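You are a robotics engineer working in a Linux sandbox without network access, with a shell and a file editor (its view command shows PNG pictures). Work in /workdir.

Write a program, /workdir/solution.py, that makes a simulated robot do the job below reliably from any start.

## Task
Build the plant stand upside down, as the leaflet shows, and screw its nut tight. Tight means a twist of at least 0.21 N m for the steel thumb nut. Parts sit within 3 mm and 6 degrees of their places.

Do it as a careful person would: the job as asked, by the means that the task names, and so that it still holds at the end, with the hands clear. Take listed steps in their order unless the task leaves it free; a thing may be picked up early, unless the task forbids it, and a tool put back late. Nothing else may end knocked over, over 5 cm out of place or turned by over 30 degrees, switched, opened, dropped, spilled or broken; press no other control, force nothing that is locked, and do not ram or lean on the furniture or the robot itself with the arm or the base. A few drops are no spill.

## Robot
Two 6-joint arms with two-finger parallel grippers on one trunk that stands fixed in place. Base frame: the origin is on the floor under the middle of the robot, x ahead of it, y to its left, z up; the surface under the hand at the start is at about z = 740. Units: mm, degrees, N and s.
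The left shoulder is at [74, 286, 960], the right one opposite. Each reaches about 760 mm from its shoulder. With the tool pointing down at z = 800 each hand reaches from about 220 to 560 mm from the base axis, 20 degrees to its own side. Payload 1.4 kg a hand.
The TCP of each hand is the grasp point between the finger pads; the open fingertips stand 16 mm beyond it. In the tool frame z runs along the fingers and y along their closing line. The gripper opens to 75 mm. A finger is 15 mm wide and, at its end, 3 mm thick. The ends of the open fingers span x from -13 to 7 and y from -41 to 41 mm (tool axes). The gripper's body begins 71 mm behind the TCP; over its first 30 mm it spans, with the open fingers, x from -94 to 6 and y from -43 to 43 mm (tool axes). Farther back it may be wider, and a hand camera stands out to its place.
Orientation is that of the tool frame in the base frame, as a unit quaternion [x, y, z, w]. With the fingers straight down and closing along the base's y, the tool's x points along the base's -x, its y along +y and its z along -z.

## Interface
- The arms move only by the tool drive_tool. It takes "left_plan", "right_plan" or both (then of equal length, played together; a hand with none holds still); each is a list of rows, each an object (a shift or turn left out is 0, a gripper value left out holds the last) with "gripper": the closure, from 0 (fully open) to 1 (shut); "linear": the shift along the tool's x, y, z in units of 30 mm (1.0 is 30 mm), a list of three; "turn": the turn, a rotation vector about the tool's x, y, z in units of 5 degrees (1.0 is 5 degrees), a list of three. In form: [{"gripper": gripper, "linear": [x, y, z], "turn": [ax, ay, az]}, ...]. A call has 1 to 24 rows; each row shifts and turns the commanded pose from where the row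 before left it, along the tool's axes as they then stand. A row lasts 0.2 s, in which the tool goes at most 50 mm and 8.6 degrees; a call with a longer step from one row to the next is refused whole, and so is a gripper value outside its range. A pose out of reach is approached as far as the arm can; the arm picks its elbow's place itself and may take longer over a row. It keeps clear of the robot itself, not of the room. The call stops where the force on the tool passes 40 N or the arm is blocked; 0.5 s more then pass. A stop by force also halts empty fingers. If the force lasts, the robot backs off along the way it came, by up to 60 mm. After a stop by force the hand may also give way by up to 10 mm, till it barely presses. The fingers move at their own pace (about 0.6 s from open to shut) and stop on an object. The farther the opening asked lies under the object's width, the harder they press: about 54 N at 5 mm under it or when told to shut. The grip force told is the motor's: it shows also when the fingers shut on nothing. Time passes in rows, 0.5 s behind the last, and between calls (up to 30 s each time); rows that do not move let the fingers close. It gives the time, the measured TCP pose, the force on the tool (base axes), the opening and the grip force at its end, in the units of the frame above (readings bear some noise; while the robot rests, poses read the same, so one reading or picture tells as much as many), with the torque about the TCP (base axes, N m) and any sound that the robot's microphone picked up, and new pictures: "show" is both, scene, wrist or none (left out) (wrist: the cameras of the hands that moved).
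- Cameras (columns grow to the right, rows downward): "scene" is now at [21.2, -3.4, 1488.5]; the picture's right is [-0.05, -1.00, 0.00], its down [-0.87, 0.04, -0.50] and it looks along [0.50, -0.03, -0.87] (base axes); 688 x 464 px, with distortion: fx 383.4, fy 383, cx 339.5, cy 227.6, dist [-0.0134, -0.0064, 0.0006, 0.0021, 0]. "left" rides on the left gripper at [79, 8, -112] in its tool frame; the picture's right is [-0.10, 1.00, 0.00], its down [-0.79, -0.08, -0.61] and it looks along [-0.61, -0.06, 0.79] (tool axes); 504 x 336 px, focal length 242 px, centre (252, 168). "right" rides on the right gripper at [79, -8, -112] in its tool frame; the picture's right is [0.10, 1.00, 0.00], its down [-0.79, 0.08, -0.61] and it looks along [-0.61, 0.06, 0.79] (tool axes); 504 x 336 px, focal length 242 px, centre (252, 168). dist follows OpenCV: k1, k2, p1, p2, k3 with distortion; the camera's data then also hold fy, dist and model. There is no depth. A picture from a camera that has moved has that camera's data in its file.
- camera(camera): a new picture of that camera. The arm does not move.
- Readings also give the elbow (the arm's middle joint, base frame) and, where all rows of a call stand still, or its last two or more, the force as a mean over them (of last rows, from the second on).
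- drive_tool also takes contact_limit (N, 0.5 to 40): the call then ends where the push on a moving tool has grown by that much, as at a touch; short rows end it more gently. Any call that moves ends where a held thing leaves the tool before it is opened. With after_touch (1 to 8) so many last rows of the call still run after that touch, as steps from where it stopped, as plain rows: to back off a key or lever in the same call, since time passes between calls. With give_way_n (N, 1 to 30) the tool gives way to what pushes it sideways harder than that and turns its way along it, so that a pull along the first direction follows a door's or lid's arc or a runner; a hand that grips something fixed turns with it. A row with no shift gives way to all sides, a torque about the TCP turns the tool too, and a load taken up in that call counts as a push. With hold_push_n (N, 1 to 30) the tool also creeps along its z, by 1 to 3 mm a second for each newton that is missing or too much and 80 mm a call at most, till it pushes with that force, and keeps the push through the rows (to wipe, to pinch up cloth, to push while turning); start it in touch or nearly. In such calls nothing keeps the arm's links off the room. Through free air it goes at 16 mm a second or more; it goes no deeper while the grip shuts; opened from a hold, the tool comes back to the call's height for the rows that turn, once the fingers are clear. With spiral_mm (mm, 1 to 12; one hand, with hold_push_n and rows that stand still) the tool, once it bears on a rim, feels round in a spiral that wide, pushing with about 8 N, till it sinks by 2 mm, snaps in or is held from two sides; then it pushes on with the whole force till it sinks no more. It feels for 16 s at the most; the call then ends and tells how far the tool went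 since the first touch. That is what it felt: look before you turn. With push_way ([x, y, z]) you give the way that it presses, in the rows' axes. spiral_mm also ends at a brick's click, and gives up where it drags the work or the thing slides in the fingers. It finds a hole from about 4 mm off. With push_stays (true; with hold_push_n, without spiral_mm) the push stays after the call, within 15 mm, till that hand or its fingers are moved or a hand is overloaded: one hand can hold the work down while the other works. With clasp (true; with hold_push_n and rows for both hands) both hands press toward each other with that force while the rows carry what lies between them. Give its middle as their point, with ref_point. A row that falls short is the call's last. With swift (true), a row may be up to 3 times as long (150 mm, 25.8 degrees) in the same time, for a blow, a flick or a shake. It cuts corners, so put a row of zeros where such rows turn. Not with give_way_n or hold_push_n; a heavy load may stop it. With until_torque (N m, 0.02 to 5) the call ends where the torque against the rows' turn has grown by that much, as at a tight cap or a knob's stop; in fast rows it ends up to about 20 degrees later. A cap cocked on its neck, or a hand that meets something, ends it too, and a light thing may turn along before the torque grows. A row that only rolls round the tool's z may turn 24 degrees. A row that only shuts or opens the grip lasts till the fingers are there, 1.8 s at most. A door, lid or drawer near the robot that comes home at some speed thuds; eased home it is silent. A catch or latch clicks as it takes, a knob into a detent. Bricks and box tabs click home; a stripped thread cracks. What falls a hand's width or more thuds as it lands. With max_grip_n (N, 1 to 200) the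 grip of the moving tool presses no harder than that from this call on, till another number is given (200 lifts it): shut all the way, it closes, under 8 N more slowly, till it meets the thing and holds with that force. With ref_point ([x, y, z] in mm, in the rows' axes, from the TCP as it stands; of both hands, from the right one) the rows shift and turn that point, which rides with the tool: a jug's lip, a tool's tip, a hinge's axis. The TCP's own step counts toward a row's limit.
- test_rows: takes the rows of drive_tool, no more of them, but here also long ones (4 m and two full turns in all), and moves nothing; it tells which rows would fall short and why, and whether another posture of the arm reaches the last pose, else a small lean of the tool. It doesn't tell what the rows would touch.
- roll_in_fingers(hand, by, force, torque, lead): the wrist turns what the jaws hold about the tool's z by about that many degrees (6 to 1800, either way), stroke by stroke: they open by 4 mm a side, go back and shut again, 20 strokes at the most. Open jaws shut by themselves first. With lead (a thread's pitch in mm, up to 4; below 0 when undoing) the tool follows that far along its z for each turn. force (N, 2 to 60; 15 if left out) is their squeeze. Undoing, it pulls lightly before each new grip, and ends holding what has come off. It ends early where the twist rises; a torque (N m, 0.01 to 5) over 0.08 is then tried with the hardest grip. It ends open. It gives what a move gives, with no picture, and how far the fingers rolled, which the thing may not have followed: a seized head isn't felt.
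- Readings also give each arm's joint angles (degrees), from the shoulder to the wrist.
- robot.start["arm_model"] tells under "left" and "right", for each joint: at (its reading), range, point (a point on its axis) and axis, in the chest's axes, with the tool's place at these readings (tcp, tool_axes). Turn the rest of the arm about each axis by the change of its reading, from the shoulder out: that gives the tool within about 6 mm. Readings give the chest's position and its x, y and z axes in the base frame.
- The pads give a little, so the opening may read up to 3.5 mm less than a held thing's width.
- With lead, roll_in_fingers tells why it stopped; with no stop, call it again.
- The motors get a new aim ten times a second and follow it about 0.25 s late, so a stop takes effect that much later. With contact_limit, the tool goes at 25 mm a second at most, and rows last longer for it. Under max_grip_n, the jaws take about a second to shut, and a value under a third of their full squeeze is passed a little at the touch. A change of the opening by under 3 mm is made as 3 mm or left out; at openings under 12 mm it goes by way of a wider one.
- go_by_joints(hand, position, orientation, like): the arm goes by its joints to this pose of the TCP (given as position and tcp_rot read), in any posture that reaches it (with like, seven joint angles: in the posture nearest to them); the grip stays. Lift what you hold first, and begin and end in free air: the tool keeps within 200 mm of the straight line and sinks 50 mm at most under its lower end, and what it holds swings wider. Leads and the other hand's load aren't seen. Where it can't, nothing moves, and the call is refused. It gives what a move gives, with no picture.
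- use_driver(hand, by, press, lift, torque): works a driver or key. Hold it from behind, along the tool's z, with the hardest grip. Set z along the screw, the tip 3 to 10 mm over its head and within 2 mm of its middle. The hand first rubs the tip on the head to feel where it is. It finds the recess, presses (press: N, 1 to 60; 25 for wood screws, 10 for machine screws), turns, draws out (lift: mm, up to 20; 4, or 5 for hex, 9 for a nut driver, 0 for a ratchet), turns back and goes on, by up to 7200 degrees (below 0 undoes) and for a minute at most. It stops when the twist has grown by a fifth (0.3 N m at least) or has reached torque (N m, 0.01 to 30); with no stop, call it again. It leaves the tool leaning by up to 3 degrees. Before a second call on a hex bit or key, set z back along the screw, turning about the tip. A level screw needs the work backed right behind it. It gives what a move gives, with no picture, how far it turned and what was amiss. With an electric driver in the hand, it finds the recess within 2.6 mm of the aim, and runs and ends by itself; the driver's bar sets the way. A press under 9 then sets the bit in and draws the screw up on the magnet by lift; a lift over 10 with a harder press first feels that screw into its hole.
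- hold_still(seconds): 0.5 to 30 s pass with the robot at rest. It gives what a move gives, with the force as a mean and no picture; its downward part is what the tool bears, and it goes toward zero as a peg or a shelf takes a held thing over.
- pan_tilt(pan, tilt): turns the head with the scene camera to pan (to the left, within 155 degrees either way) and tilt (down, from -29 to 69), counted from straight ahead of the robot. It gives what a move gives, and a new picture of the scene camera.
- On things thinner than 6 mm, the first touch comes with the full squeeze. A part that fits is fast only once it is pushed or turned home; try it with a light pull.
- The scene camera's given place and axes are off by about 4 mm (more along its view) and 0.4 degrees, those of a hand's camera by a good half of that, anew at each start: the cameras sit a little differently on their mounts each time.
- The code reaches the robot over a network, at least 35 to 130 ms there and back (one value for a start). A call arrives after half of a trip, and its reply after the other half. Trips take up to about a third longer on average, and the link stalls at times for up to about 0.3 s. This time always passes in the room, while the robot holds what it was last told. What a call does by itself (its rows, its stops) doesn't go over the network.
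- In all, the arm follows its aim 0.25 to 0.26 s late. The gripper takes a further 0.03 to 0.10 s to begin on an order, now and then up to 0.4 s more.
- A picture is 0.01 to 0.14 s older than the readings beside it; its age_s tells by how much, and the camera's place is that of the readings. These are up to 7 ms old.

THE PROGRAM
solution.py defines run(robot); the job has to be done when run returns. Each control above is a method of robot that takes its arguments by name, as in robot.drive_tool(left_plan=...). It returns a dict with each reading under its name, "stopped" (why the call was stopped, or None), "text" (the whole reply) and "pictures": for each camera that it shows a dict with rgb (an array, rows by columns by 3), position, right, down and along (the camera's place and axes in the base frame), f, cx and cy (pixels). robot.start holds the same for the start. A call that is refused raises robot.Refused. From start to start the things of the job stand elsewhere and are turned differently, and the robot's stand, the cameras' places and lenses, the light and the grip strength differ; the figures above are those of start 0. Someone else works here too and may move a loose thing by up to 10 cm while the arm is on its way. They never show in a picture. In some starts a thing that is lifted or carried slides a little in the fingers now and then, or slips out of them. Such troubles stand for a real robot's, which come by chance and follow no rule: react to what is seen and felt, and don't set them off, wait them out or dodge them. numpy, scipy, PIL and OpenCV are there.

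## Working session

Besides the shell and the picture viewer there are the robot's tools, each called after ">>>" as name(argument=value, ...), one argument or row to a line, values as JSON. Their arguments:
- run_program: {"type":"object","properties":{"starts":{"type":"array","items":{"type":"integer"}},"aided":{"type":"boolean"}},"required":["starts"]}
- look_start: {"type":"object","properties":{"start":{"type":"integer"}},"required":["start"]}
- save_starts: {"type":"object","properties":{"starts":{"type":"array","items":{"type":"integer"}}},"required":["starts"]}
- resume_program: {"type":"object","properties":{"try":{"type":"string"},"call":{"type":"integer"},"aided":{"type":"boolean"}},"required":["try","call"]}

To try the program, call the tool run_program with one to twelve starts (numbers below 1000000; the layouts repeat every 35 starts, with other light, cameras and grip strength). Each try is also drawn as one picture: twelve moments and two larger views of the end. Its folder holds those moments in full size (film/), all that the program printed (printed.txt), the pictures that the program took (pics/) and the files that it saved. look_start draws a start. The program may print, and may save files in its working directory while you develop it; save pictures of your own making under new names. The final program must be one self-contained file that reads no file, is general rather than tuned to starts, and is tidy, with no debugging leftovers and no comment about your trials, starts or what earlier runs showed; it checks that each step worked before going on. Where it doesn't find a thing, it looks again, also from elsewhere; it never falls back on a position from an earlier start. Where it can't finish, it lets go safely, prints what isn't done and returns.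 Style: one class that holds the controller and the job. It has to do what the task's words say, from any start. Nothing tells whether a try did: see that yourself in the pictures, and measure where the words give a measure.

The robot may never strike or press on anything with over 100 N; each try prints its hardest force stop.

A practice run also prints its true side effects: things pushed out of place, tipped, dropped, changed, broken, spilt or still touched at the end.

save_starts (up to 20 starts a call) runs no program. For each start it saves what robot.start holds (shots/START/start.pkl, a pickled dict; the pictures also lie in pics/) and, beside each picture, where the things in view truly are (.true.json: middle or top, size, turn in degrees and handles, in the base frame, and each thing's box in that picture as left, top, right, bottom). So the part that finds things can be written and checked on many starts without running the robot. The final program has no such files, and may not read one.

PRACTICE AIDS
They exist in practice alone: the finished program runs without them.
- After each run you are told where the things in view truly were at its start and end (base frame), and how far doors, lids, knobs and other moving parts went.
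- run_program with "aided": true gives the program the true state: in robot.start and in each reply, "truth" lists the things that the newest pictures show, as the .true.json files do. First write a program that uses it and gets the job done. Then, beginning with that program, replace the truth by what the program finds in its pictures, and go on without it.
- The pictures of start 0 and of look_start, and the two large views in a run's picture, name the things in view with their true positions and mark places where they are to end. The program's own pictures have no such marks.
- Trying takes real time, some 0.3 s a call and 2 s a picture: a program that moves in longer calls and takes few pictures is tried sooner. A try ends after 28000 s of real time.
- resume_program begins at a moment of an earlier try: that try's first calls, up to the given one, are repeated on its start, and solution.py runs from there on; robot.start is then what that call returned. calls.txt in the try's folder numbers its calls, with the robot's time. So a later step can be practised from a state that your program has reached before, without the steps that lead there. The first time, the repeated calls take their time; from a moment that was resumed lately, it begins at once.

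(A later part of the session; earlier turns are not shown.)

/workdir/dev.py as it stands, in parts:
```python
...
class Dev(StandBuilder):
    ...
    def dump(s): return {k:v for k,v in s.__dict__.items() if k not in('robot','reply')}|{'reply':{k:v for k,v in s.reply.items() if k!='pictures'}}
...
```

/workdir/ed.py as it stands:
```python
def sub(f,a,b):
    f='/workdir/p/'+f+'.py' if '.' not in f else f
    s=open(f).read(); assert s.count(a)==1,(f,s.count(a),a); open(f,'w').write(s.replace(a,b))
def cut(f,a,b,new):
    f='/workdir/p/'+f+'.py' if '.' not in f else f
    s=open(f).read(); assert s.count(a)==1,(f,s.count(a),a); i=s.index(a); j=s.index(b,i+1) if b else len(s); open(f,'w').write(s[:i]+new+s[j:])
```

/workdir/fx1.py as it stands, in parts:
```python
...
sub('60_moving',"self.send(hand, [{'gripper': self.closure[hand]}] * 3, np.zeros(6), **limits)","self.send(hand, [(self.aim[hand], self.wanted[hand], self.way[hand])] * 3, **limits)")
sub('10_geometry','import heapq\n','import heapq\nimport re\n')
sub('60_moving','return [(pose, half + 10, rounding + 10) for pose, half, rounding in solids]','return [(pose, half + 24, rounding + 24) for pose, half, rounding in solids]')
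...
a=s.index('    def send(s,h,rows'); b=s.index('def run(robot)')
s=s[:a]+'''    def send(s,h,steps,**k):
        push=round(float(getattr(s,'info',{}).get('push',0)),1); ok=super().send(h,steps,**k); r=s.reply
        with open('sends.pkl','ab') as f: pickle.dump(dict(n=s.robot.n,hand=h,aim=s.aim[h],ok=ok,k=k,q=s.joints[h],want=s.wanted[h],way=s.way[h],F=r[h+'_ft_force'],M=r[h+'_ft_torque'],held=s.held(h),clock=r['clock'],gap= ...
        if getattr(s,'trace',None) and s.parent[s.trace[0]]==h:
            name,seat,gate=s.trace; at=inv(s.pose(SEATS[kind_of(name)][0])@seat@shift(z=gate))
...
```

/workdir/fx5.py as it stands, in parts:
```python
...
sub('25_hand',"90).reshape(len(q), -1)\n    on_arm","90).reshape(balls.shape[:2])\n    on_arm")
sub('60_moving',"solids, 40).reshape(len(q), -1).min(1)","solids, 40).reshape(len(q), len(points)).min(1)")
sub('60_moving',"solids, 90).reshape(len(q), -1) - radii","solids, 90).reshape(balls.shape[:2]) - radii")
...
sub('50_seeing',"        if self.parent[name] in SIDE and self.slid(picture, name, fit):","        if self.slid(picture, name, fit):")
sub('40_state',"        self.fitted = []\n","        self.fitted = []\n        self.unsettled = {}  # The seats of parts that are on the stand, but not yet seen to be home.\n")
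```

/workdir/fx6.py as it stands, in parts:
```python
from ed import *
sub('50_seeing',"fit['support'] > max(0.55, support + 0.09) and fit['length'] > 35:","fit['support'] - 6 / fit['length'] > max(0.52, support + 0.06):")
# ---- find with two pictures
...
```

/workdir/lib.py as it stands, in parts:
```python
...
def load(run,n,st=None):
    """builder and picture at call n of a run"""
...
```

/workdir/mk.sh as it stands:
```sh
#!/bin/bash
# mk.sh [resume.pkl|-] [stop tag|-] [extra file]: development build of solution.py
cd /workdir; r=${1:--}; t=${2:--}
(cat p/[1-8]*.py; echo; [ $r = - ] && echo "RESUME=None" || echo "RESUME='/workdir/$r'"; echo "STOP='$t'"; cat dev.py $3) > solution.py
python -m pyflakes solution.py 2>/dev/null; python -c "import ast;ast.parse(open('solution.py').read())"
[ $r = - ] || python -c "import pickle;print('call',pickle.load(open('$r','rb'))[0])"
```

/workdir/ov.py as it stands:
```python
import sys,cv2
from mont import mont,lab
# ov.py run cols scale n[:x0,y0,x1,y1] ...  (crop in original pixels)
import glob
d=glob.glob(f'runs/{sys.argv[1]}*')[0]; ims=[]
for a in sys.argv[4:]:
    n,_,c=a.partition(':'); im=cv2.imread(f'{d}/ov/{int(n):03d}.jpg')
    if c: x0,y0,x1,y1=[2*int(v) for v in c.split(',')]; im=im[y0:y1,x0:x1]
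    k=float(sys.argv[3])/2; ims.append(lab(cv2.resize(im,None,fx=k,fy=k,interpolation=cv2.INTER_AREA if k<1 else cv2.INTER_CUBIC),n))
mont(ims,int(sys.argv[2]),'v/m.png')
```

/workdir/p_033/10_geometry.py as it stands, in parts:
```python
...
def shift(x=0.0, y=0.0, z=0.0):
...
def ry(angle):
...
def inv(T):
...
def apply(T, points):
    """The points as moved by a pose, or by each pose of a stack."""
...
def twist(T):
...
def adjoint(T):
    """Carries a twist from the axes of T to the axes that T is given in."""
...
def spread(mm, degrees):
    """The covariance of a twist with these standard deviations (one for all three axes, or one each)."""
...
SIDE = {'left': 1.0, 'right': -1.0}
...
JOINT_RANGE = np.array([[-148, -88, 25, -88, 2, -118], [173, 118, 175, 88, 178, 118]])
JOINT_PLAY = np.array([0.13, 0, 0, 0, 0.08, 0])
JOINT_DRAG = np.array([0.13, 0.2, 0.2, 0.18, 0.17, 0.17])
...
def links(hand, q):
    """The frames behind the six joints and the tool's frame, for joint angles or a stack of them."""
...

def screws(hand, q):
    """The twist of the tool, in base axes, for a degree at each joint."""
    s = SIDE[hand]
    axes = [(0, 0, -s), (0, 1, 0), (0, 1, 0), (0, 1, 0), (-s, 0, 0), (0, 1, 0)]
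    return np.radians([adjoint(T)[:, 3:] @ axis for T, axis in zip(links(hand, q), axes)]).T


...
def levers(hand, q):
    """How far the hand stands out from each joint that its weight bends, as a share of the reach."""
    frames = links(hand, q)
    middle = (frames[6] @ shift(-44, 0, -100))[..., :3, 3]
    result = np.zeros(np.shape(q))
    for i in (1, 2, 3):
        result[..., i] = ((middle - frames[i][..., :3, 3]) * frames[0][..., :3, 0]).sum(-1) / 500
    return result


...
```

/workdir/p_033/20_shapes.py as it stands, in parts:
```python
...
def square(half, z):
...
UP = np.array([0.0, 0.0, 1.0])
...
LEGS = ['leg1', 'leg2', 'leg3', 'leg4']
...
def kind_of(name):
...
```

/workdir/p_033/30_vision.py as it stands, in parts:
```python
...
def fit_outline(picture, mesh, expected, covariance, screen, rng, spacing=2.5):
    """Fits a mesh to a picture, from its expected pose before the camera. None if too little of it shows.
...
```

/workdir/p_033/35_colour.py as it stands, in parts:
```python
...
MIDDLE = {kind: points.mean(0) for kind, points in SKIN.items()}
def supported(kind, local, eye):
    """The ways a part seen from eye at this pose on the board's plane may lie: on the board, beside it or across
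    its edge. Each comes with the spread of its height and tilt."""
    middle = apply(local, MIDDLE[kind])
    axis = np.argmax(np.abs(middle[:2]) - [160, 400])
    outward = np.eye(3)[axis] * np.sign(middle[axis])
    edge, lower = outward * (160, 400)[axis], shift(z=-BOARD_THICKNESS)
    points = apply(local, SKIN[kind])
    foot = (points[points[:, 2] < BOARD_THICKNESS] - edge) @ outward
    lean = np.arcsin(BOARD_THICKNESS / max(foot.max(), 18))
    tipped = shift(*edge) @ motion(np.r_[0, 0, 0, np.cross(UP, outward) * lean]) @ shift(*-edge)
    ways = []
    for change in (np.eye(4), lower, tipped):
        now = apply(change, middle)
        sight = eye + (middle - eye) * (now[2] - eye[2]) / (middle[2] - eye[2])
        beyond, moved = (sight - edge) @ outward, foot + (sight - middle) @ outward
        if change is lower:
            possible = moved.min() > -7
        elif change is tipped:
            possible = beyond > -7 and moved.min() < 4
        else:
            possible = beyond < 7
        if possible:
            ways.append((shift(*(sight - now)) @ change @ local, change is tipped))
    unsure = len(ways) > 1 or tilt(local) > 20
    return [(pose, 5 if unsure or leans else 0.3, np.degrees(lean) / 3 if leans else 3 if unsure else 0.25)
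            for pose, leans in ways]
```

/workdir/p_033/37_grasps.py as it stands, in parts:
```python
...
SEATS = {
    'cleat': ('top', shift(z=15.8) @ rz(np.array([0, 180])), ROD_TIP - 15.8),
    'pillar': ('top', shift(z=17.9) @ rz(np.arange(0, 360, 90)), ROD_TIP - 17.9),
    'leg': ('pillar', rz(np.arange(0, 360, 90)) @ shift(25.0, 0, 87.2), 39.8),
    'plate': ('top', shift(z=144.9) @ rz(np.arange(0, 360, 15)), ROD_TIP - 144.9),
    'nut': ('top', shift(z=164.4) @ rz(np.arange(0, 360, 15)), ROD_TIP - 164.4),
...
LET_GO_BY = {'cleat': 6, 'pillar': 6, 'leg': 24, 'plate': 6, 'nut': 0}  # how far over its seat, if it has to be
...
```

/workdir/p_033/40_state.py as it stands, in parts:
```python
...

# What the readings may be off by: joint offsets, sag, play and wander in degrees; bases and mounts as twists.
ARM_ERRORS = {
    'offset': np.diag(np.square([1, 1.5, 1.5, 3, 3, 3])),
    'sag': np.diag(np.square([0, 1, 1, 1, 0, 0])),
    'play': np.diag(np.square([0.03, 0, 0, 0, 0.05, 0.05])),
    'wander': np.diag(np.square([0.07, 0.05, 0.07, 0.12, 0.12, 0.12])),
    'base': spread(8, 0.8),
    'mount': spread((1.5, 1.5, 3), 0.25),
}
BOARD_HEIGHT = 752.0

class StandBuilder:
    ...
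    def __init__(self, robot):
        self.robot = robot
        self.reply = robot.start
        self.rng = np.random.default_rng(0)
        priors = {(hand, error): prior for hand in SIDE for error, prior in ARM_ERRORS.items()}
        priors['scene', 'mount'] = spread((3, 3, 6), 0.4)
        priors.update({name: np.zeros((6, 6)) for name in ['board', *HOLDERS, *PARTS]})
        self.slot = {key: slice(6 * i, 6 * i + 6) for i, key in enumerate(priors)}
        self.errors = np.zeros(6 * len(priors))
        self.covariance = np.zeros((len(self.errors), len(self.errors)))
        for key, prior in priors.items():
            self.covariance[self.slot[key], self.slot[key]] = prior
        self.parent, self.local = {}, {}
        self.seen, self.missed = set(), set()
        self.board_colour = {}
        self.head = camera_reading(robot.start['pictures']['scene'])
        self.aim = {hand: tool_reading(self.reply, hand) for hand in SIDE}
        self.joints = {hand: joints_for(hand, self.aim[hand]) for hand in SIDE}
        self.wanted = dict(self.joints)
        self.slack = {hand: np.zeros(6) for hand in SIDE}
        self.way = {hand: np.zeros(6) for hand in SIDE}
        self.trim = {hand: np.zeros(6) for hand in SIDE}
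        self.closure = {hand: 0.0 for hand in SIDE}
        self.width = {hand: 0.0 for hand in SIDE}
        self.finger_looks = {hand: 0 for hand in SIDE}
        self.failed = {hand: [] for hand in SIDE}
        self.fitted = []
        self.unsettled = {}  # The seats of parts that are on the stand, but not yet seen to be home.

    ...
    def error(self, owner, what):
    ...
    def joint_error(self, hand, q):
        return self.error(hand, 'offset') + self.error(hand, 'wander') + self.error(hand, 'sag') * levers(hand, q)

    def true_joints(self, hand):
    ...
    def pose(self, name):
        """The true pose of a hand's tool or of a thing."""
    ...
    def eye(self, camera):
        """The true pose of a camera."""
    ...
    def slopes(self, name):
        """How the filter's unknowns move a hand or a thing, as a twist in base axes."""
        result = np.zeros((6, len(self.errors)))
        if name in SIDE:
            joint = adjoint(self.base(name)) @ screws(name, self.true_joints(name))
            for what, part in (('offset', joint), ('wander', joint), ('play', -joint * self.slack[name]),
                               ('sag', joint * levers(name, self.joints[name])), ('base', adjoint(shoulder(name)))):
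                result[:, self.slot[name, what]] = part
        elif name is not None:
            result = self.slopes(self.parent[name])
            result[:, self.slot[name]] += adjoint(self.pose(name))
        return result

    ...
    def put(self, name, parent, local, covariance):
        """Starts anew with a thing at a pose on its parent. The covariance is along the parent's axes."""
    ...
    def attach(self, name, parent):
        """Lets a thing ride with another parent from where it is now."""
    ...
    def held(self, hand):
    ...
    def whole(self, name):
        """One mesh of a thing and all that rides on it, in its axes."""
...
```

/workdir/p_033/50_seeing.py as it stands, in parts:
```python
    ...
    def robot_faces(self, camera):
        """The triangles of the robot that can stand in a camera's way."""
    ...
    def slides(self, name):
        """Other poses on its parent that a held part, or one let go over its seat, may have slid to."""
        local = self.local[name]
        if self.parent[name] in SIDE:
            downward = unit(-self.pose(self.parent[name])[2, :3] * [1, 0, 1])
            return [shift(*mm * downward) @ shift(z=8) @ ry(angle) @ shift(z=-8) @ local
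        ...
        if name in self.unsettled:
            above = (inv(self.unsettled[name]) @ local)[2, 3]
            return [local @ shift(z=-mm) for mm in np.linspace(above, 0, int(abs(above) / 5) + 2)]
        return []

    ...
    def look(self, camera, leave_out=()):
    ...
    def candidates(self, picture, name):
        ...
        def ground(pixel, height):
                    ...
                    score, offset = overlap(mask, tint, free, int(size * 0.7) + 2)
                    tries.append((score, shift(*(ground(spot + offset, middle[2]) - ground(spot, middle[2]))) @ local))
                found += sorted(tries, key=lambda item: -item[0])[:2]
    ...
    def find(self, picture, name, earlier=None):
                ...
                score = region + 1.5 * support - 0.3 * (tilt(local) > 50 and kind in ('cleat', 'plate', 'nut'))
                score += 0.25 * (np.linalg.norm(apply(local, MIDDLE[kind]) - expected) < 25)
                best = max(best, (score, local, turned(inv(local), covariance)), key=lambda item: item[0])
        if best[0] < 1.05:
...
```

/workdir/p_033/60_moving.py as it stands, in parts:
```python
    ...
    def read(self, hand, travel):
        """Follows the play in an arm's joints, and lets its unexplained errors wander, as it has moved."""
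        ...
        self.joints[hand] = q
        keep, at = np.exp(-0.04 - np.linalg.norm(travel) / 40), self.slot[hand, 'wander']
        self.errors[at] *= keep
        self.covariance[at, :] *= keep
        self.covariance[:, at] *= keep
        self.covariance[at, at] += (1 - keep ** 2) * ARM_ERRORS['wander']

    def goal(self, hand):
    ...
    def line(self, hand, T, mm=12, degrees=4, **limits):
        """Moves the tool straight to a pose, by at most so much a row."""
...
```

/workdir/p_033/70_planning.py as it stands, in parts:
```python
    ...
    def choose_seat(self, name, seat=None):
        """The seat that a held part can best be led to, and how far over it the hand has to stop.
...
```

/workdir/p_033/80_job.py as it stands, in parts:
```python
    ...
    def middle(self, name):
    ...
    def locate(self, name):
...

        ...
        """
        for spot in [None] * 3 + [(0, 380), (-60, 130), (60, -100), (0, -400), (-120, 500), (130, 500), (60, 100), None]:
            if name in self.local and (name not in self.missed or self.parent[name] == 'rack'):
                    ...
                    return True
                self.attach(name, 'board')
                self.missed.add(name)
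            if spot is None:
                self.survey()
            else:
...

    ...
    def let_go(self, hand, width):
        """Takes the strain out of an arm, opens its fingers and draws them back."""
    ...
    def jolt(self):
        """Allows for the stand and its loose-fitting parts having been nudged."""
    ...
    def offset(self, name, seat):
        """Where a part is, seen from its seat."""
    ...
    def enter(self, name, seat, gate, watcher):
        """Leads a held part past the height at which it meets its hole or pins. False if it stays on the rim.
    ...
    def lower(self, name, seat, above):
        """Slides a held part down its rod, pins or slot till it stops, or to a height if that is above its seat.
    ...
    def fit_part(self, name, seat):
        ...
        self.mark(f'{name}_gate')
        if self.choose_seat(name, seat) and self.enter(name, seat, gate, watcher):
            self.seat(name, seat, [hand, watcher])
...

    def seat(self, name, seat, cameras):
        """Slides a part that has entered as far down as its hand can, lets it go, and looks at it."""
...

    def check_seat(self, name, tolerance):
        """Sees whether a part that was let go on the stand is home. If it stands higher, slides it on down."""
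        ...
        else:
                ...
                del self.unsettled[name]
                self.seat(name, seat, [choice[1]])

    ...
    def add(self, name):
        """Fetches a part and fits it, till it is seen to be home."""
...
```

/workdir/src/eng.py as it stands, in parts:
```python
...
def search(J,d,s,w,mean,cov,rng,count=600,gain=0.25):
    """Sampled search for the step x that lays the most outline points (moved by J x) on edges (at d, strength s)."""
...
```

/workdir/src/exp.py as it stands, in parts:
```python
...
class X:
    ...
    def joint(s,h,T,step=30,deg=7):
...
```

```bash
cd /workdir; export OMP_NUM_THREADS=1 OPENBLAS_NUM_THREADS=1; cat > s10.py <<'E'
from lib import *
def lev(hand,q):
    F=links(hand,q); s=SIDE[hand]; m=(F[6]@shift(-44,0,-100))[:3,3]
    ax=[(0,0,-s),(0,1,0),(0,1,0),(0,1,0),(-s,0,0),(0,1,0)]
    return np.array([(T[:3,:3]@a)@np.cross(m-T[:3,3],-UP) for T,a in zip(F,ax)])/500
rows=[]
for d in sorted(glob.glob('runs/033*'))[int(sys.argv[1])::2]:
    run=d[5:]; lastq={}
    for f in sorted(glob.glob(d+'/pk/*.pkl')):
        n=int(f[-7:-4]); b,p=load(run,n); h=p['camera']
        if h not in SIDE: continue
        q=b.joints[h]; far=h in lastq and np.linalg.norm(q-lastq[h])>40; lastq[h]=q
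        if not far or n<40: continue
        v=inv(b.eye(h)); rob=apply(v,b.robot_faces(h)); rob=rob[rob[...,2].min(1)>5]
        S=adjoint(inv(b.pose('board')))@screws(h,q); C=S@np.diag(np.square([.15,.15,.2,.6,.6,.6]))@S.T
        ft=fit_outline(p,b.whole('board'),v@b.pose('board'),C+spread(.01,.001),rob,b.rng,4)
        if not ft or ft['length']<150 or ft['support']<.6: continue
        e=-np.linalg.lstsq(S,twist(inv(v@b.pose('board'))@ft['pose']),rcond=1e-4)[0]
        rows.append((run,n,h,q,lev(h,q),e,b.error(h,'sag').copy()))
    print(run,b.error('left','sag')[1:4],b.error('right','sag')[1:4],flush=True)
pickle.dump(rows,open(f's10_{sys.argv[1]}.pkl','wb'))
E
python s10.py 0 & python s10.py 1; wait; python - <<'E'
import pickle,numpy as np
np.set_printoptions(precision=2,suppress=True,linewidth=170)
R=pickle.load(open('s10_0.pkl','rb'))+pickle.load(open('s10_1.pkl','rb'))
L=np.array([r[4] for r in R]);E=np.array([r[5] for r in R]);print(len(R),E.std(0),L.std(0))
for r in sorted(R,key=lambda r:-np.abs(r[5]).max())[:14]: print(r[0],r[1],r[2],r[3].round(),r[4][3:],r[5])
print('slope5',np.polyfit(L[:,4],E[:,4],1),np.corrcoef(L[:,4],E[:,4])[0,1])
E
```

```text
033_start102 [0.37 0.17 0.04] [0.25 0.53 1.47]
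033_start75 [0.18 0.3  1.83] [0.43 0.15 1.32]
033_start101 [0.39 0.19 2.35] [ 0.67 -0.15  1.98]
033_start80 [0.47 0.21 1.71] [ 0.65 -0.21  1.38]
033_start109 [ 0.47 -0.17  2.56] [0.64 0.36 0.52]
033_start82 [ 0.48 -0.03  2.5 ] [ 0.53 -0.45  2.07]
033_start79 [ 0.49 -0.01  2.02] [0.29 0.18 2.16]
033_start84 [0.19 0.19 1.19] [0.67 0.23 2.09]
033_start81 [0.47 0.32 1.57] [0.55 0.05 0.99]
033_start83 [0.4  0.26 1.58] [ 0.8  -0.15  1.71]
033_start92 [0.39 0.04 1.69] [ 0.27 -0.38  2.03]
033_start85 [0.53 0.23 2.17] [0.8  0.42 1.28]
386 [0.13 0.15 0.21 0.24 0.21 0.19] [0.   0.14 0.07 0.07 0.06 0.  ]
033_start79 308 left [ 35.  -8. 132.  25.  85.  -5.] [0.15 0.01 0.  ] [ 0.6  -0.14 -1.62  2.42  0.48  0.73]
033_start109 388 left [ 86. -55. 149.  49. 136.  84.] [ 0.14 -0.08  0.  ] [-0.01 -0.2   0.15 -1.11 -0.11 -0.81]
033_start101 303 left [ 42.  31.  67.  74.  71. -60.] [0.04 0.04 0.  ] [-0.03  0.99 -1.    0.06 -0.22  0.16]
033_start81 242 right [ 45.  33.  66.  81.  79. -75.] [0.   0.03 0.  ] [ 0.    0.86 -0.57 -0.32 -0.16 -0.08]
033_start85 278 left [46. 23. 81. 74. 89. 49.] [ 0.01  0.   -0.  ] [ 0.06 -0.55  0.82 -0.57  0.22  0.11]
033_start79 141 left [-11.  57.  60.  25.  74. -17.] [ 0.17  0.03 -0.  ] [ 0.13  0.28  0.17 -0.77  0.37  0.38]
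033_start92 407 right [ 47.  29.  72.  68. 108.  61.] [ 0.05 -0.04 -0.  ] [-0.1  -0.43  0.77 -0.43 -0.05 -0.15]
033_start80 43 right [ 51.  19. 107.  15. 125.  50.] [ 0.16 -0.06 -0.  ] [-0.    0.62 -0.39 -0.46 -0.04 -0.76]
033_start79 311 left [39. 31. 67. 71. 90. -6.] [ 0.05 -0.   -0.  ] [-0.01  0.44 -0.71  0.39  0.02 -0.03]
033_start84 277 right [ 45.  32.  67.  79.  91. -27.] [ 0.01 -0.   -0.  ] [-0.13 -0.48  0.7  -0.06  0.26  0.11]
033_start80 418 left [ -3.  34.  96.  38. 108.  61.] [ 0.06 -0.04 -0.  ] [-0.06  0.05 -0.07  0.19 -0.69 -0.14]
033_start85 265 left [ 37.  14.  93.  71.  88. 101.] [ 0.01  0.   -0.  ] [-0.33  0.52 -0.67  0.31 -0.07 -0.22]
033_start83 389 right [ -2.  11. 102.  60.  31. -46.] [0.03 0.11 0.  ] [ 0.25  0.09 -0.09 -0.45  0.12  0.66]
033_start101 415 left [ -5.  42.  83.  58. 115.  50.] [-0.01 -0.06 -0.  ] [-0.15 -0.03  0.02 -0.05 -0.64 -0.17]
slope5 [ 2.11 -0.01] 0.556839631062176
```

```bash
cd /workdir; export OMP_NUM_THREADS=1 OPENBLAS_NUM_THREADS=1; python - <<'E'
from lib import *
R=pickle.load(open('s10_0.pkl','rb'))+pickle.load(open('s10_1.pkl','rb'))
R=[r for r in R if np.abs(r[5]).max()<1.5]
def feats(h,q):
    F=links(h,q); s=SIDE[h]; ax=[(0,0,-s),(0,1,0),(0,1,0),(0,1,0),(-s,0,0),(0,1,0)]
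    A=np.array([T[:3,:3]@a for T,a in zip(F,ax)])
    return np.array([[a@np.cross(F[6][:3,k],-UP) for k in range(3)] for a in A])
X=np.array([feats(r[2],r[3]) for r in R]); E=np.array([r[5] for r in R]); L=np.array([r[4] for r in R])
for j in (3,4,5):
    D=np.c_[X[:,j,:2] if j==5 else X[:,j],np.ones(len(R))]; w=np.linalg.lstsq(D,E[:,j],rcond=None)[0]; print(j+1,w,E[:,j].std(),(E[:,j]-D@w).std(),X[:,j].std(0))
E
```

```text
4 [ 0.    0.02  0.21 -0.05] 0.20745224479010416 0.20111334120560578 [0.34 0.65 0.22]
5 [ 0.03  0.02  0.3  -0.02] 0.20887206881882958 0.17154826084314256 [0.55 0.63 0.42]
6 [-0.09 -0.04  0.02] 0.18867970358131148 0.18560667622221427 [0.3  0.45 0.  ]
```

```bash
cd /workdir; cat > fx9.py <<'E'
from ed import *
sub('10_geometry',"""def screws(hand, q):
    \"\"\"The twist of the tool, in base axes, for a degree at each joint.\"\"\"
    s = SIDE[hand]
    axes = [(0, 0, -s), (0, 1, 0), (0, 1, 0), (0, 1, 0), (-s, 0, 0), (0, 1, 0)]
    return np.radians([adjoint(T)[:, 3:] @ axis for T, axis in zip(links(hand, q), axes)]).T
""","""def screws(hand, q):
    \"\"\"The twist of the tool, in base axes, for a degree at each joint.\"\"\"
    return np.radians([adjoint(T)[:, 3:] @ axis for T, axis in zip(links(hand, q), JOINT_AXES[hand])]).T
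""")
sub('10_geometry',"JOINT_PLAY = np","JOINT_AXES = {hand: np.array([(0, 0, -s), (0, 1, 0), (0, 1, 0), (0, 1, 0), (-s, 0, 0), (0, 1, 0)])\n              for hand, s in SIDE.items()}\nJOINT_SAG = np.array([0, 0.5, 0.1, 1.8, 2.0, 0])\nJOINT_PLAY = np")
sub('10_geometry',"""    for i in (1, 2, 3):
        result[..., i] = ((middle - frames[i][..., :3, 3]) * frames[0][..., :3, 0]).sum(-1) / 500
""","""    for i in (1, 2, 3, 4):
        out, axis = middle - frames[i][..., :3, 3], frames[i][..., :3, :3] @ JOINT_AXES[hand][i]
        result[..., i] = (out[..., 0] * axis[..., 1] - out[..., 1] * axis[..., 0]) / 500
""")
sub('40_state',"""# What the readings may be off by: joint offsets, sag, play and wander in degrees; bases and mounts as twists.""",
"""# What the readings may be off by: the joints' errors in degrees, and those of the bases and mounts as twists.""")
sub('40_state',"np.square([0, 1, 1, 1, 0, 0])","np.square([0, 0.3, 0.4, 0.7, 0.7, 0])")
sub('40_state',"""    'base': spread""","""    'drift': np.diag(np.square([0.05, 0.05, 0.08, 0.25, 0.25, 0.3])),
    'base': spread""")
sub('40_state',"BOARD_HEIGHT = 752.0","FADING = {'wander': 40, 'drift': 200}  # the joints' travel, in degrees, over which these errors change\nBOARD_HEIGHT = 752.0")
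sub('40_state',"""        return self.error(hand, 'offset') + self.error(hand, 'wander') + self.error(hand, 'sag') * levers(hand, q)
""","""        steady = sum(self.error(hand, what) for what in ['offset', *FADING])
        return steady + (JOINT_SAG + self.error(hand, 'sag')) * levers(hand, q)
""")
sub('40_state',"""(('offset', joint), ('wander', joint), ('play', -joint * self.slack[name]),
""","""(('offset', joint), ('wander', joint), ('drift', joint), ('play', -joint * self.slack[name]),
""")
sub('60_moving',"""        keep, at = np.exp(-0.04 - np.linalg.norm(travel) / 40), self.slot[hand, 'wander']
        self.errors[at] *= keep
        self.covariance[at, :] *= keep
        self.covariance[:, at] *= keep
        self.covariance[at, at] += (1 - keep ** 2) * ARM_ERRORS['wander']
""","""        for what, degrees in FADING.items():
            keep, at = np.exp(-(1.6 + np.linalg.norm(travel)) / degrees), self.slot[hand, what]
            self.errors[at] *= keep
            self.covariance[at, :] *= keep
            self.covariance[:, at] *= keep
            self.covariance[at, at] += (1 - keep ** 2) * ARM_ERRORS[what]
""")
sub('50_seeing',"shift(*(ground(spot + offset, middle[2]) - ground(spot, middle[2]))) @ local","shift(*(ground(spot + offset, middle[2]) - ground(spot, middle[2]))[:2]) @ local")
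sub('50_seeing',"""            return [local @ shift(z=-mm) for mm in np.linspace(above, 0, int(abs(above) / 5) + 2)]
""","""            heights = np.arange(0, above + 6, 5)
            if name in LEGS:
                return [self.unsettled[name] @ shift(z=z) @ ry(sag) for z in heights for sag in np.arange(0, 0.5 * z - 3, 6)[1:]
                        ] + list(self.unsettled[name] @ shift(z=heights))
            return list(local @ shift(z=heights - above))
""")
sub('50_seeing',"""                score += 0.25 * (np.linalg.norm(apply(local, MIDDLE[kind]) - expected) < 25)
""","""                middle = apply(local, MIDDLE[kind])
                score += 0.25 * (np.linalg.norm(middle - expected) < 25)
                score -= 0.2 * sum(np.linalg.norm(middle - place) < 25 for place in self.false_leads)
""")
sub('40_state',"        self.seen, self.missed = set(), set()\n","        self.seen, self.missed = set(), set()\n        self.false_leads = []\n")
sub('80_job',"""        for spot in [None] * 3 + [(0, 380)""","""        self.false_leads = []
        for spot in [None] * 3 + [(0, 380)""")
sub('80_job',"""                self.attach(name, 'board')
                self.missed.add(name)
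            if spot is None:""","""                self.attach(name, 'board')
                self.missed.add(name)
                self.false_leads.append(apply(self.local[name], MIDDLE[kind_of(name)]))
            if spot is None:""")
cut('80_job',"        if self.choose_seat(name, seat) and self.enter(","    def check_seat",'''        entered = self.choose_seat(name, seat) and self.enter(name, seat, gate, watcher)
        if not self.bring_home(name, hand, seat, entered, [hand, watcher]) and watcher in SIDE:
            self.failed[watcher].append(self.pose(watcher))

    def bring_home(self, name, hand, seat, entered, cameras):
        """Slides a part that has entered as far down as its hand can, lets it go, and looks at it.

        False if it stays too high up for that; then it is lifted clear.
        """
        parent, _, depth = SEATS[kind_of(name)]
        place = entered and self.choose_seat(name, seat)
        if place:
            self.lower(name, seat, place[1])
        *aside, height = self.offset(name, seat)
        if height > LET_GO_BY[kind_of(name)] + 3 if self.held(hand) else np.hypot(*aside) > 5:
            self.line(hand, shift(z=depth + 20 - height) @ self.pose(hand), mm=6)
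            return False
        self.attach(name, parent)
        self.fitted.append(name)
        self.unsettled[name] = seat
        self.let_go(hand, self.width[hand])
        self.put(name, parent, seat @ shift(z=max(height, 0)), spread((0.4, 0.4, 2), (0.5, 0.7, 1.5)))
        self.jolt()
        for camera in cameras:
            self.look(camera)
        return True

''')
sub('80_job',"self.seat(name, seat, [choice[1]])","self.bring_home(name, choice[1], seat, True, [choice[1]])")
sub('80_job',"""            self.attach(name, 'board')
            self.fitted.remove(name)
            del self.unsettled[name]
        elif""","""            self.attach(name, 'board')
            self.fitted.remove(name)
            del self.unsettled[name]
        elif""")
E
python fx9.py; python - <<'E'
import sys; sys.path.insert(0,'/workdir')
from ed import *
cut('50_seeing',"            heights = np.arange(0, above + 6, 5)","        return []",'''            heights = np.arange(0, above + 6, 5)
            if name not in LEGS:
                return list(local @ shift(z=heights - above))
            return [self.unsettled[name] @ shift(z=z) @ ry(sag) for z in heights for sag in (0, 6, 12) if 2.5 * sag <= z]
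''')
E
./mk.sh; grep -a "Traceback" -B12 runs/033_start102/log.txt | cut -c1-260; for r in runs/033*; do echo $r $(grep -ac "enter.*False" $r/log.txt) enterF $(grep -ac "took False" $r/log.txt) tookF $(grep -ac "TRAVEL" $r/log.txt) trav $(grep -ac "move stand" $r/log.txt) ms $(grep -ac "move part" $r/log.txt) mp $(grep -ac "locate.*False" $r/log.txt) locF $(grep -a "SLID" $r/log.txt | awk '{print $1,$4,$5}' | tr -d '[' | tr '\n' ';'); done
```

```text
[23 57s] look right doubt 1.4 board:0.83/66/3 pillar:0.86/56/1 
[23 57s] find cleat False cleat:0.38/238/5 WIDE-cleat:0.45/194/1
[25 63s] look scene  board:0.75/95/0 rack:0.66/116/0 socket:0.83/125/0 top:0.66/214/0 cleat:0.55/103/14 WIDE-cleat:0.55/103/13 pillar:0.85/114/0 leg3:0.53/31/0 leg4:0.54/58/0 WIDE-leg4:0.54/58/0 plate:0.85/52/0 nut:0.67/22/0 
[28 69s] look right doubt 0.6 board:0.86/53/2 pillar:0.86/223/9 
[28 69s] find cleat True [314.3 -45.2 734.6] yaw 45 tilt 2 cleat:0.45/252/0 WIDE-cleat:0.43/254/1
[30 74s] look right doubt 0.5 board:0.95/55/1 pillar:0.79/232/11 
[30 74s] find cleat False 
[33 82s] look scene  board:0.75/92/0 rack:0.66/116/0 socket:0.83/125/0 top:0.67/214/0 cleat:0.34/100/1 WIDE-cleat:0.47/100/6 pillar:0.85/116/0 leg3:0.54/29/0 leg4:0.55/58/0 WIDE-leg4:0.55/58/0 plate:0.85/52/0 nut:0.58/18/0 MISSED cleat
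[33 82s] find cleat True [306.7 -48.7 734.4] yaw 45 tilt 10 cleat:0.54/101/4 WIDE-cleat:0.54/101/4
[36 90s] look right doubt 0.5 board:0.94/39/1 pillar:0.86/253/3 
[36 90s] find cleat True [316.7 -47.2 738.1] yaw 43 tilt 9 cleat:0.51/271/0 WIDE-cleat:0.51/268/0
[38 95s] look right doubt 0.6 board:0.96/39/1 pillar:0.69/45/2 
Traceback (most recent call last):
runs/033_start101 1 enterF 0 tookF 0 trav 3 ms 0 mp 0 locF 196 leg2 right;
runs/033_start102 0 enterF 0 tookF 0 trav 0 ms 0 mp 0 locF
runs/033_start109 1 enterF 0 tookF 0 trav 3 ms 0 mp 1 locF 185 leg1 right;388 leg4 left;
runs/033_start75 0 enterF 0 tookF 0 trav 4 ms 0 mp 0 locF 208 leg2 right;
runs/033_start79 0 enterF 0 tookF 0 trav 5 ms 2 mp 0 locF 220 leg1 right;
runs/033_start80 1 enterF 1 tookF 0 trav 3 ms 0 mp 0 locF 165 leg1 left;170 leg1 right;
runs/033_start81 0 enterF 0 tookF 0 trav 3 ms 0 mp 0 locF 134 leg1 left;158 leg1 left;189 leg2 right;
runs/033_start82 0 enterF 0 tookF 0 trav 3 ms 1 mp 0 locF 223 leg2 right;369 leg4 left;
runs/033_start83 0 enterF 0 tookF 0 trav 3 ms 0 mp 0 locF
runs/033_start84 1 enterF 1 tookF 0 trav 1 ms 0 mp 0 locF 190 leg2 right;
runs/033_start85 0 enterF 0 tookF 1 trav 3 ms 0 mp 0 locF 207 leg2 left;212 leg2 right;
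runs/033_start92 1 enterF 1 tookF 0 trav 3 ms 0 mp 0 locF 298 leg2 left;
```

```bash
cd /workdir; python - <<'E'
import glob,re
for d in sorted(glob.glob('runs/033*')):
    L=open(d+'/log.txt').read().split('\n')
    for i,l in enumerate(L):
        m=re.search(r'\[(\d+) (\d+)s.*SLID (\w+) (\w+) (.*)',l)
        if m:
            nx=next(x for x in L[i+1:] if ' look ' in x); pv=next(x for x in L[i::-1] if ' took ' in x); t=int(re.search(r'(\d+)s',pv)[1])
            print(d[9:],m[1],m[3],m[4],f'+{int(m[2])-t}s',re.sub(r'\s+',' ',m[5]),[w.split(':')[1] for w in nx.split() if w.split(':')[0].endswith(m[3]) and ':' in w])
E
head -22 runs/033_start102/log.txt | cut -c1-200; python ov.py 033_start102 2 1.1 $(ls runs/033_start102/ov | head -1 | cut -c1-3) 025 028 023
```

```text
start101 196 leg2 right +10s [ 2.4 -0.2 2.9 0.3 -0.3 0.2] ['0.67/147/3', '0.82/152/0']
start109 185 leg1 right +27s [-4.8 -1.5 -1.7 -1.3 -0.6 -3.4] ['0.76/136/19', '0.88/114/0']
start109 388 leg4 left +28s [-4.7 0.5 5.2 1.2 1.4 1.7] ['0.28/141/4', '0.81/156/2']
start75 208 leg2 right +14s [ 0.5 -0.3 5.1 0.1 -3. 0.6] ['0.55/112/1', '0.69/112/0']
start79 220 leg1 right +12s [-0. -0.3 0.5 0.2 5.4 0.4] ['0.63/115/1', '0.77/148/2']
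start80 165 leg1 left +31s [-2.5 -4.5 3.3 -2.8 -0.7 2.9] ['0.71/146/52', '0.83/144/1']
start80 170 leg1 right +40s [ 2.6 -4.1 0.1 -0.4 0.6 -4.3] ['0.14/182/3', '0.81/183/1']
start81 134 leg1 left +22s [ 1.5 -0.1 4.8 -0.4 -1. 0.4] ['0.48/106/6', '0.74/107/1']
start81 158 leg1 left +40s [-5.5 2.8 -1.3 1.8 0.2 5.5] ['0.55/121/64', '0.77/113/0']
start81 189 leg2 right +3s [ 1.2 -0.3 -0.4 0.1 1.6 0.4] ['0.59/119/5', '0.59/120/1']
start82 223 leg2 right +10s [ 1.4 -0. 2.5 0.2 -2.5 -0.5] ['0.65/156/6', '0.78/161/0']
start82 369 leg4 left +19s [-0.3 0.5 2.9 0.3 2.3 1.3] ['0.63/125/6', '0.85/132/1']
start84 190 leg2 right +2s [ 2.9 -0.2 12.6 -0.5 -1.5 -0.1] ['0.44/143/2', '0.64/137/0']
start85 207 leg2 left +49s [-2. -2.8 2.4 -2.5 -0.2 2.6] ['0.70/145/98', '0.80/138/1']
start85 212 leg2 right +59s [ 1.4 0.2 -3.2 0.7 -0.2 -3.7] ['0.06/183/6', '0.88/115/1']
start92 298 leg2 left +37s [ 1.6 -1.6 -1.3 -0.7 -0.8 0.4] ['0.56/79/8', '0.72/76/1']
[0 0s] find top True [ 271.3 -405.2  752.1] yaw 45 tilt 0 board:0.68/82/0 top:0.64/213/0
[3 9s] look scene  board:0.72/101/1 rack:0.65/104/0 socket:0.83/125/1 leg3:0.53/20/0 leg4:0.54/59/0 WIDE-leg4:0.54/59/0 
[3 9s] find top True [ 270.7 -404.5  752.7] yaw 44 tilt 0 top:0.67/212/0
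[3 9s] find cleat True [302.9 -37.3 740. ] yaw 45 tilt 1 cleat:0.49/102/2 WIDE-cleat:0.49/102/3
[3 9s] find pillar True [430.2 -12.3 751.9] yaw -4 tilt 0 pillar:0.86/115/0
[3 9s] find plate True [ 443.1 -322.5  752. ] yaw -46 tilt 0 plate:0.84/52/0
[3 9s] find nut True [ 188.6 -210.8  766.7] yaw 74 tilt 90 nut:0.61/18/0
[5 17s] look left doubt 2.0 board:0.82/95/1 socket:0.77/196/3 top:0.58/66/3 cleat:0.31/168/12 WIDE-cleat:0.35/134/5 plate:0.90/80/0 MISSED cleat
[8 25s] look left doubt 1.2 board:0.64/56/4 rack:0.35/111/1 socket:0.41/34/0 top:0.51/219/5 WIDE-top:0.52/219/3 cleat:0.23/140/11 WIDE-cleat:0.30/146/8 pillar:0.76/20/1 leg1:0.24/27/1 leg2:0.02/14/0 p
[11 32s] look left doubt 0.9 board:0.81/84/3 socket:0.77/168/4 top:0.71/118/8 cleat:0.10/101/3 WIDE-cleat:0.26/97/2 pillar:0.83/68/0 plate:0.81/81/2 MISSED rack,cleat,nut
[14 40s] look right doubt 4.0 board:0.46/47/1 rack:0.61/179/1 top:0.53/42/2 WIDE-top:0.66/51/1 leg1:0.59/126/1 leg2:0.66/115/2 leg3:0.75/95/1 leg4:0.79/72/0 MISSED cleat,nut
[17 46s] look right doubt 1.1 board:0.58/71/1 rack:0.64/332/2 socket:0.77/97/1 top:0.30/243/17 WIDE-top:0.30/244/4 leg1:0.76/136/2 leg2:0.69/117/1 leg3:0.66/137/0 leg4:0.52/116/0 WIDE-leg4:0.52/116/0 
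[19 49s] look scene  board:0.74/96/1 rack:0.67/116/0 socket:0.83/125/1 top:0.65/213/13 cleat:0.49/101/1 WIDE-cleat:0.50/101/2 pillar:0.85/116/0 leg3:0.54/29/0 leg4:0.55/58/0 WIDE-leg4:0.55/58/0 plate:
[21 51s] look right doubt 0.8 board:0.72/51/1 rack:0.65/253/3 socket:0.90/72/3 leg1:0.52/92/3 WIDE-leg1:0.51/94/0 leg2:0.57/89/0 leg3:0.55/34/5 plate:0.81/84/4 
[21 51s] find top True [ 268.  -402.1  752.9] yaw 43 tilt 0 top:0.69/386/0
[21 51s] locate top True
[21 51s] MARK begun
[23 57s] look right doubt 1.4 board:0.83/66/3 pillar:0.86/56/1 
[23 57s] find cleat False cleat:0.38/238/5 WIDE-cleat:0.45/194/1
[25 63s] look scene  board:0.75/95/0 rack:0.66/116/0 socket:0.83/125/0 top:0.66/214/0 cleat:0.55/103/14 WIDE-cleat:0.55/103/13 pillar:0.85/114/0 leg3:0.53/31/0 leg4:0.54/58/0 WIDE-leg4:0.54/58/0 plate
[28 69s] look right doubt 0.6 board:0.86/53/2 pillar:0.86/223/9 
[28 69s] find cleat True [314.3 -45.2 734.6] yaw 45 tilt 2 cleat:0.45/252/0 WIDE-cleat:0.43/254/1
```

View /workdir/v/m.png

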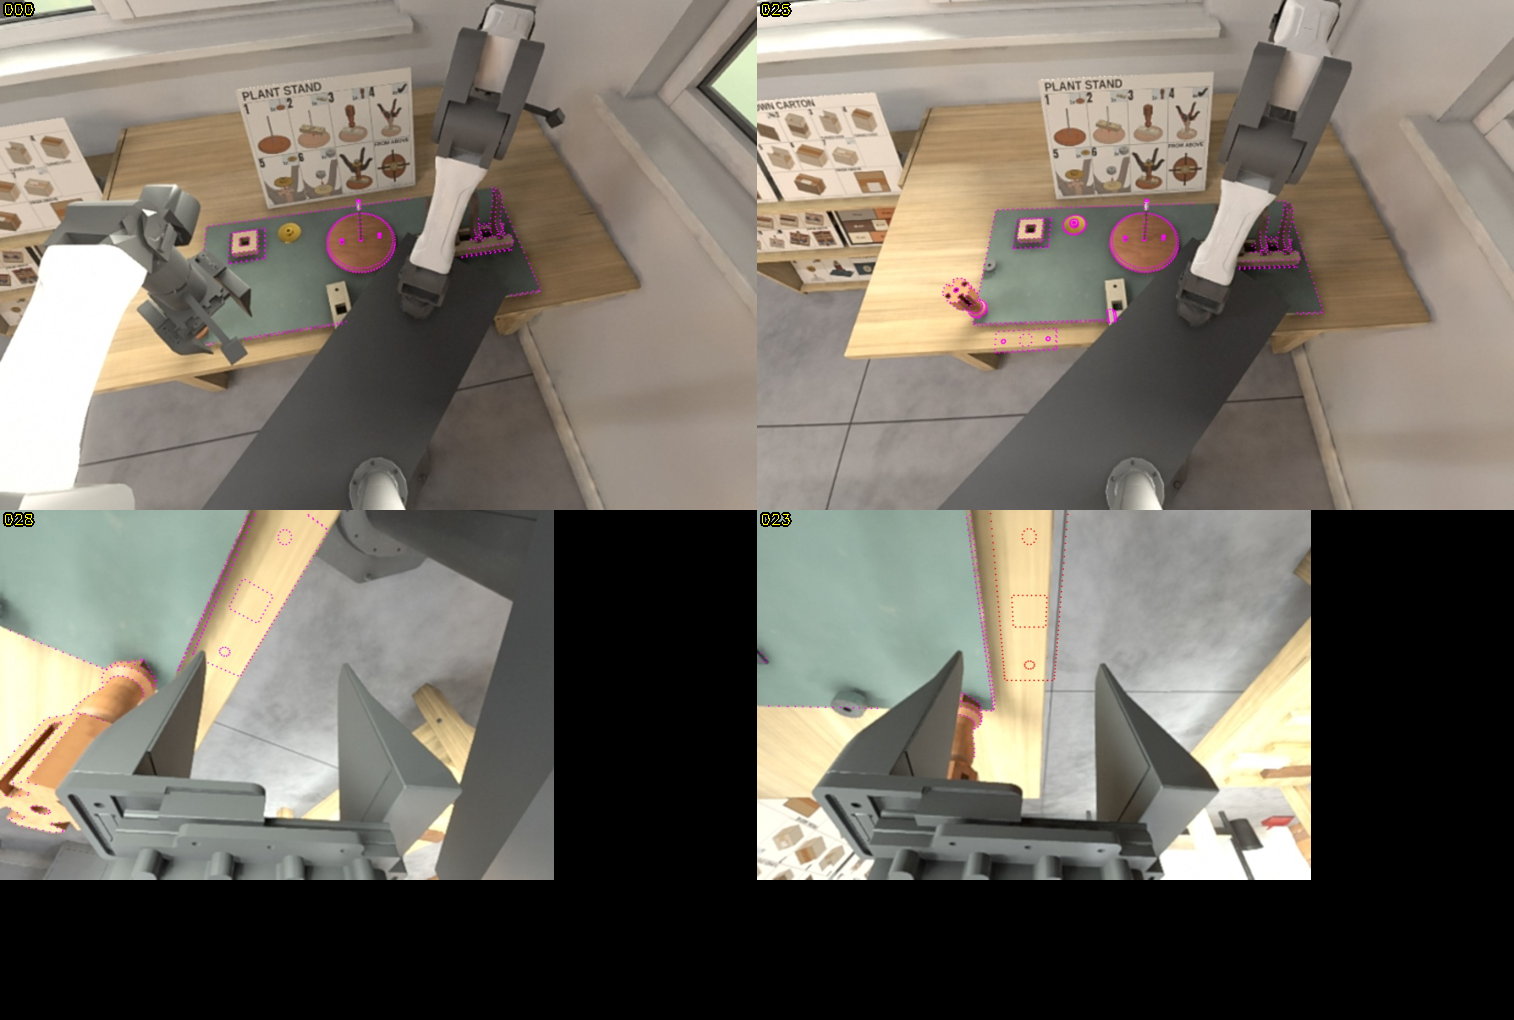

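```bash
cd /workdir; f(){ awk -v a=$2 -v b=$3 '{n=substr($1,2)+0} n>=a && n<=b' runs/033_start$1/log.txt | sed -E 's/(rack|socket|leg[34]|cleat|plate|nut):[0-9./]+ ?//g; s/WIDE-WIDE-/WIDE-/g' | cut -c1-175; echo; }; f 80 140 172;  f 85 186 213
```

```text
[141 217s] look left doubt 0.5 board:0.87/43/2 top:0.85/20/2 pillar:0.82/213/1 leg1:0.82/81/6 leg2:0.64/76/0 
[141 217s] MARK leg1_gate
[143 219s]    at [ 0.1 -0.2  3.9 -0.1  0.4  0. ] want [ 0.4 -0.1  6.1] push 0.0
[144 219s] look right doubt 0.4 board:0.92/53/4 top:0.85/34/5 pillar:0.86/156/2 leg1:0.81/146/0 
[145 219s] look left doubt 0.5 board:0.89/42/0 top:0.87/20/0 pillar:0.79/203/2 leg1:0.71/75/1 leg2:0.62/76/1 
[147 222s]    at [-0.4  0.  -1.5 -0.  -0.3 -0.1] want [ 0.4 -0.1 -4.9] push 1.5
[149 225s]    at [-1.9  0.7 -9.3  0.5  0.4  0. ] want [ 1.2 -0.1 -4.4] push 2.5
[149 225s] enter leg1 True
[151 226s]    at [ -1.3  -0.2 -19.    0.    0.    0. ] want [  0.   -0.1 -17.2] push 0.5
[153 228s]    at [ -0.9  -0.4 -34.4   0.2   0.   -0. ] want [  0.   -0.1 -36.5] push 0.5
[155 229s]    at [ -0.9  -0.2 -40.9   0.2  -0.    0. ] want [  0.   -0.  -40.8] push 1.1
[157 231s]    at [ -0.2   0.  -41.    0.1  -0.2  -0.1] want [  0.   -0.  -41.9] push 2.0
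[164 234s] look right doubt 0.5 board:0.91/53/0 top:0.75/49/1 pillar:0.83/218/4 leg1:0.78/110/4 
[165 234s] SLID leg1 left [-2.5 -4.5  3.3 -2.8 -0.7  2.9]
[165 234s] look left doubt 0.4 board:0.92/40/0 top:0.91/20/0 pillar:0.76/187/0 leg1:0.71/146/52 leg1:0.83/144/1 leg2:0.66/76/0 
[165 234s] leg1 seated at [-0.8  5.   1.9] False
[165 234s] take leg1 right lean 26 [22.6  0.  29. ]
[170 243s] SLID leg1 right [ 2.6 -4.1  0.1 -0.4  0.6 -4.3]
[170 243s] look right doubt 0.5 board:0.88/56/3 top:0.70/65/2 pillar:0.85/178/2 leg1:0.14/182/3 leg1:0.81/183/1 
[172 245s] look right doubt 0.4 board:0.87/41/4 top:0.63/106/5 pillar:0.83/285/1 leg1:0.89/124/3 

[186 266s] look right doubt 0.5 board:0.90/49/1 top:0.72/43/1 pillar:0.88/160/5 leg1:0.60/157/5 leg2:0.69/101/2 
[187 266s] look left doubt 0.5 board:0.88/42/0 top:0.85/20/0 pillar:0.86/209/2 leg2:0.83/85/3 
[189 269s]    at [ 0.7  1.3 -1.3 -0.1 -0.5  0.1] want [ 0.5  0.  -5. ] push 1.5
[191 272s]    at [ 0.5  1.3 -1.7  0.3 -0.2  0.1] want [ 0.3 -1.  -4.3] push 2.5
[193 274s]    at [-0.2  1.2 -9.9  0.4  0.4  0.5] want [ 0.3 -1.  -5. ] push 1.5
[193 274s] enter leg2 True
[195 276s]    at [  0.2   1.2 -20.8   0.3   0.    0.3] want [  0.    0.  -17.9] push 0.5
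[197 277s]    at [  0.6   0.7 -40.4  -0.1  -0.5   0.3] want [  0.    0.  -40.1] push 0.5
[199 279s]    at [  0.7   0.7 -40.9   0.   -0.4   0.3] want [  0.    0.  -41.4] push 2.0
[206 283s] look right doubt 0.5 board:0.91/45/1 top:0.72/54/0 pillar:0.90/228/4 leg1:0.68/211/8 leg2:0.85/112/6 
[207 283s] SLID leg2 left [-2.  -2.8  2.4 -2.5 -0.2  2.6]
[207 283s] look left doubt 0.5 board:0.92/40/0 top:0.81/20/0 pillar:0.83/176/1 leg1:0.85/16/1 leg2:0.70/145/98 leg2:0.80/138/1 
[207 283s] leg2 seated at [0.4 4.1 2.3] False
[207 283s] take leg2 right lean 26 [22.6  0.  29. ]
[212 293s] SLID leg2 right [ 1.4  0.2 -3.2  0.7 -0.2 -3.7]
[212 293s] look right doubt 0.5 board:0.86/51/3 top:0.74/45/5 pillar:0.90/181/3 leg1:0.65/161/1 leg2:0.06/183/6 leg2:0.88/115/1 
```

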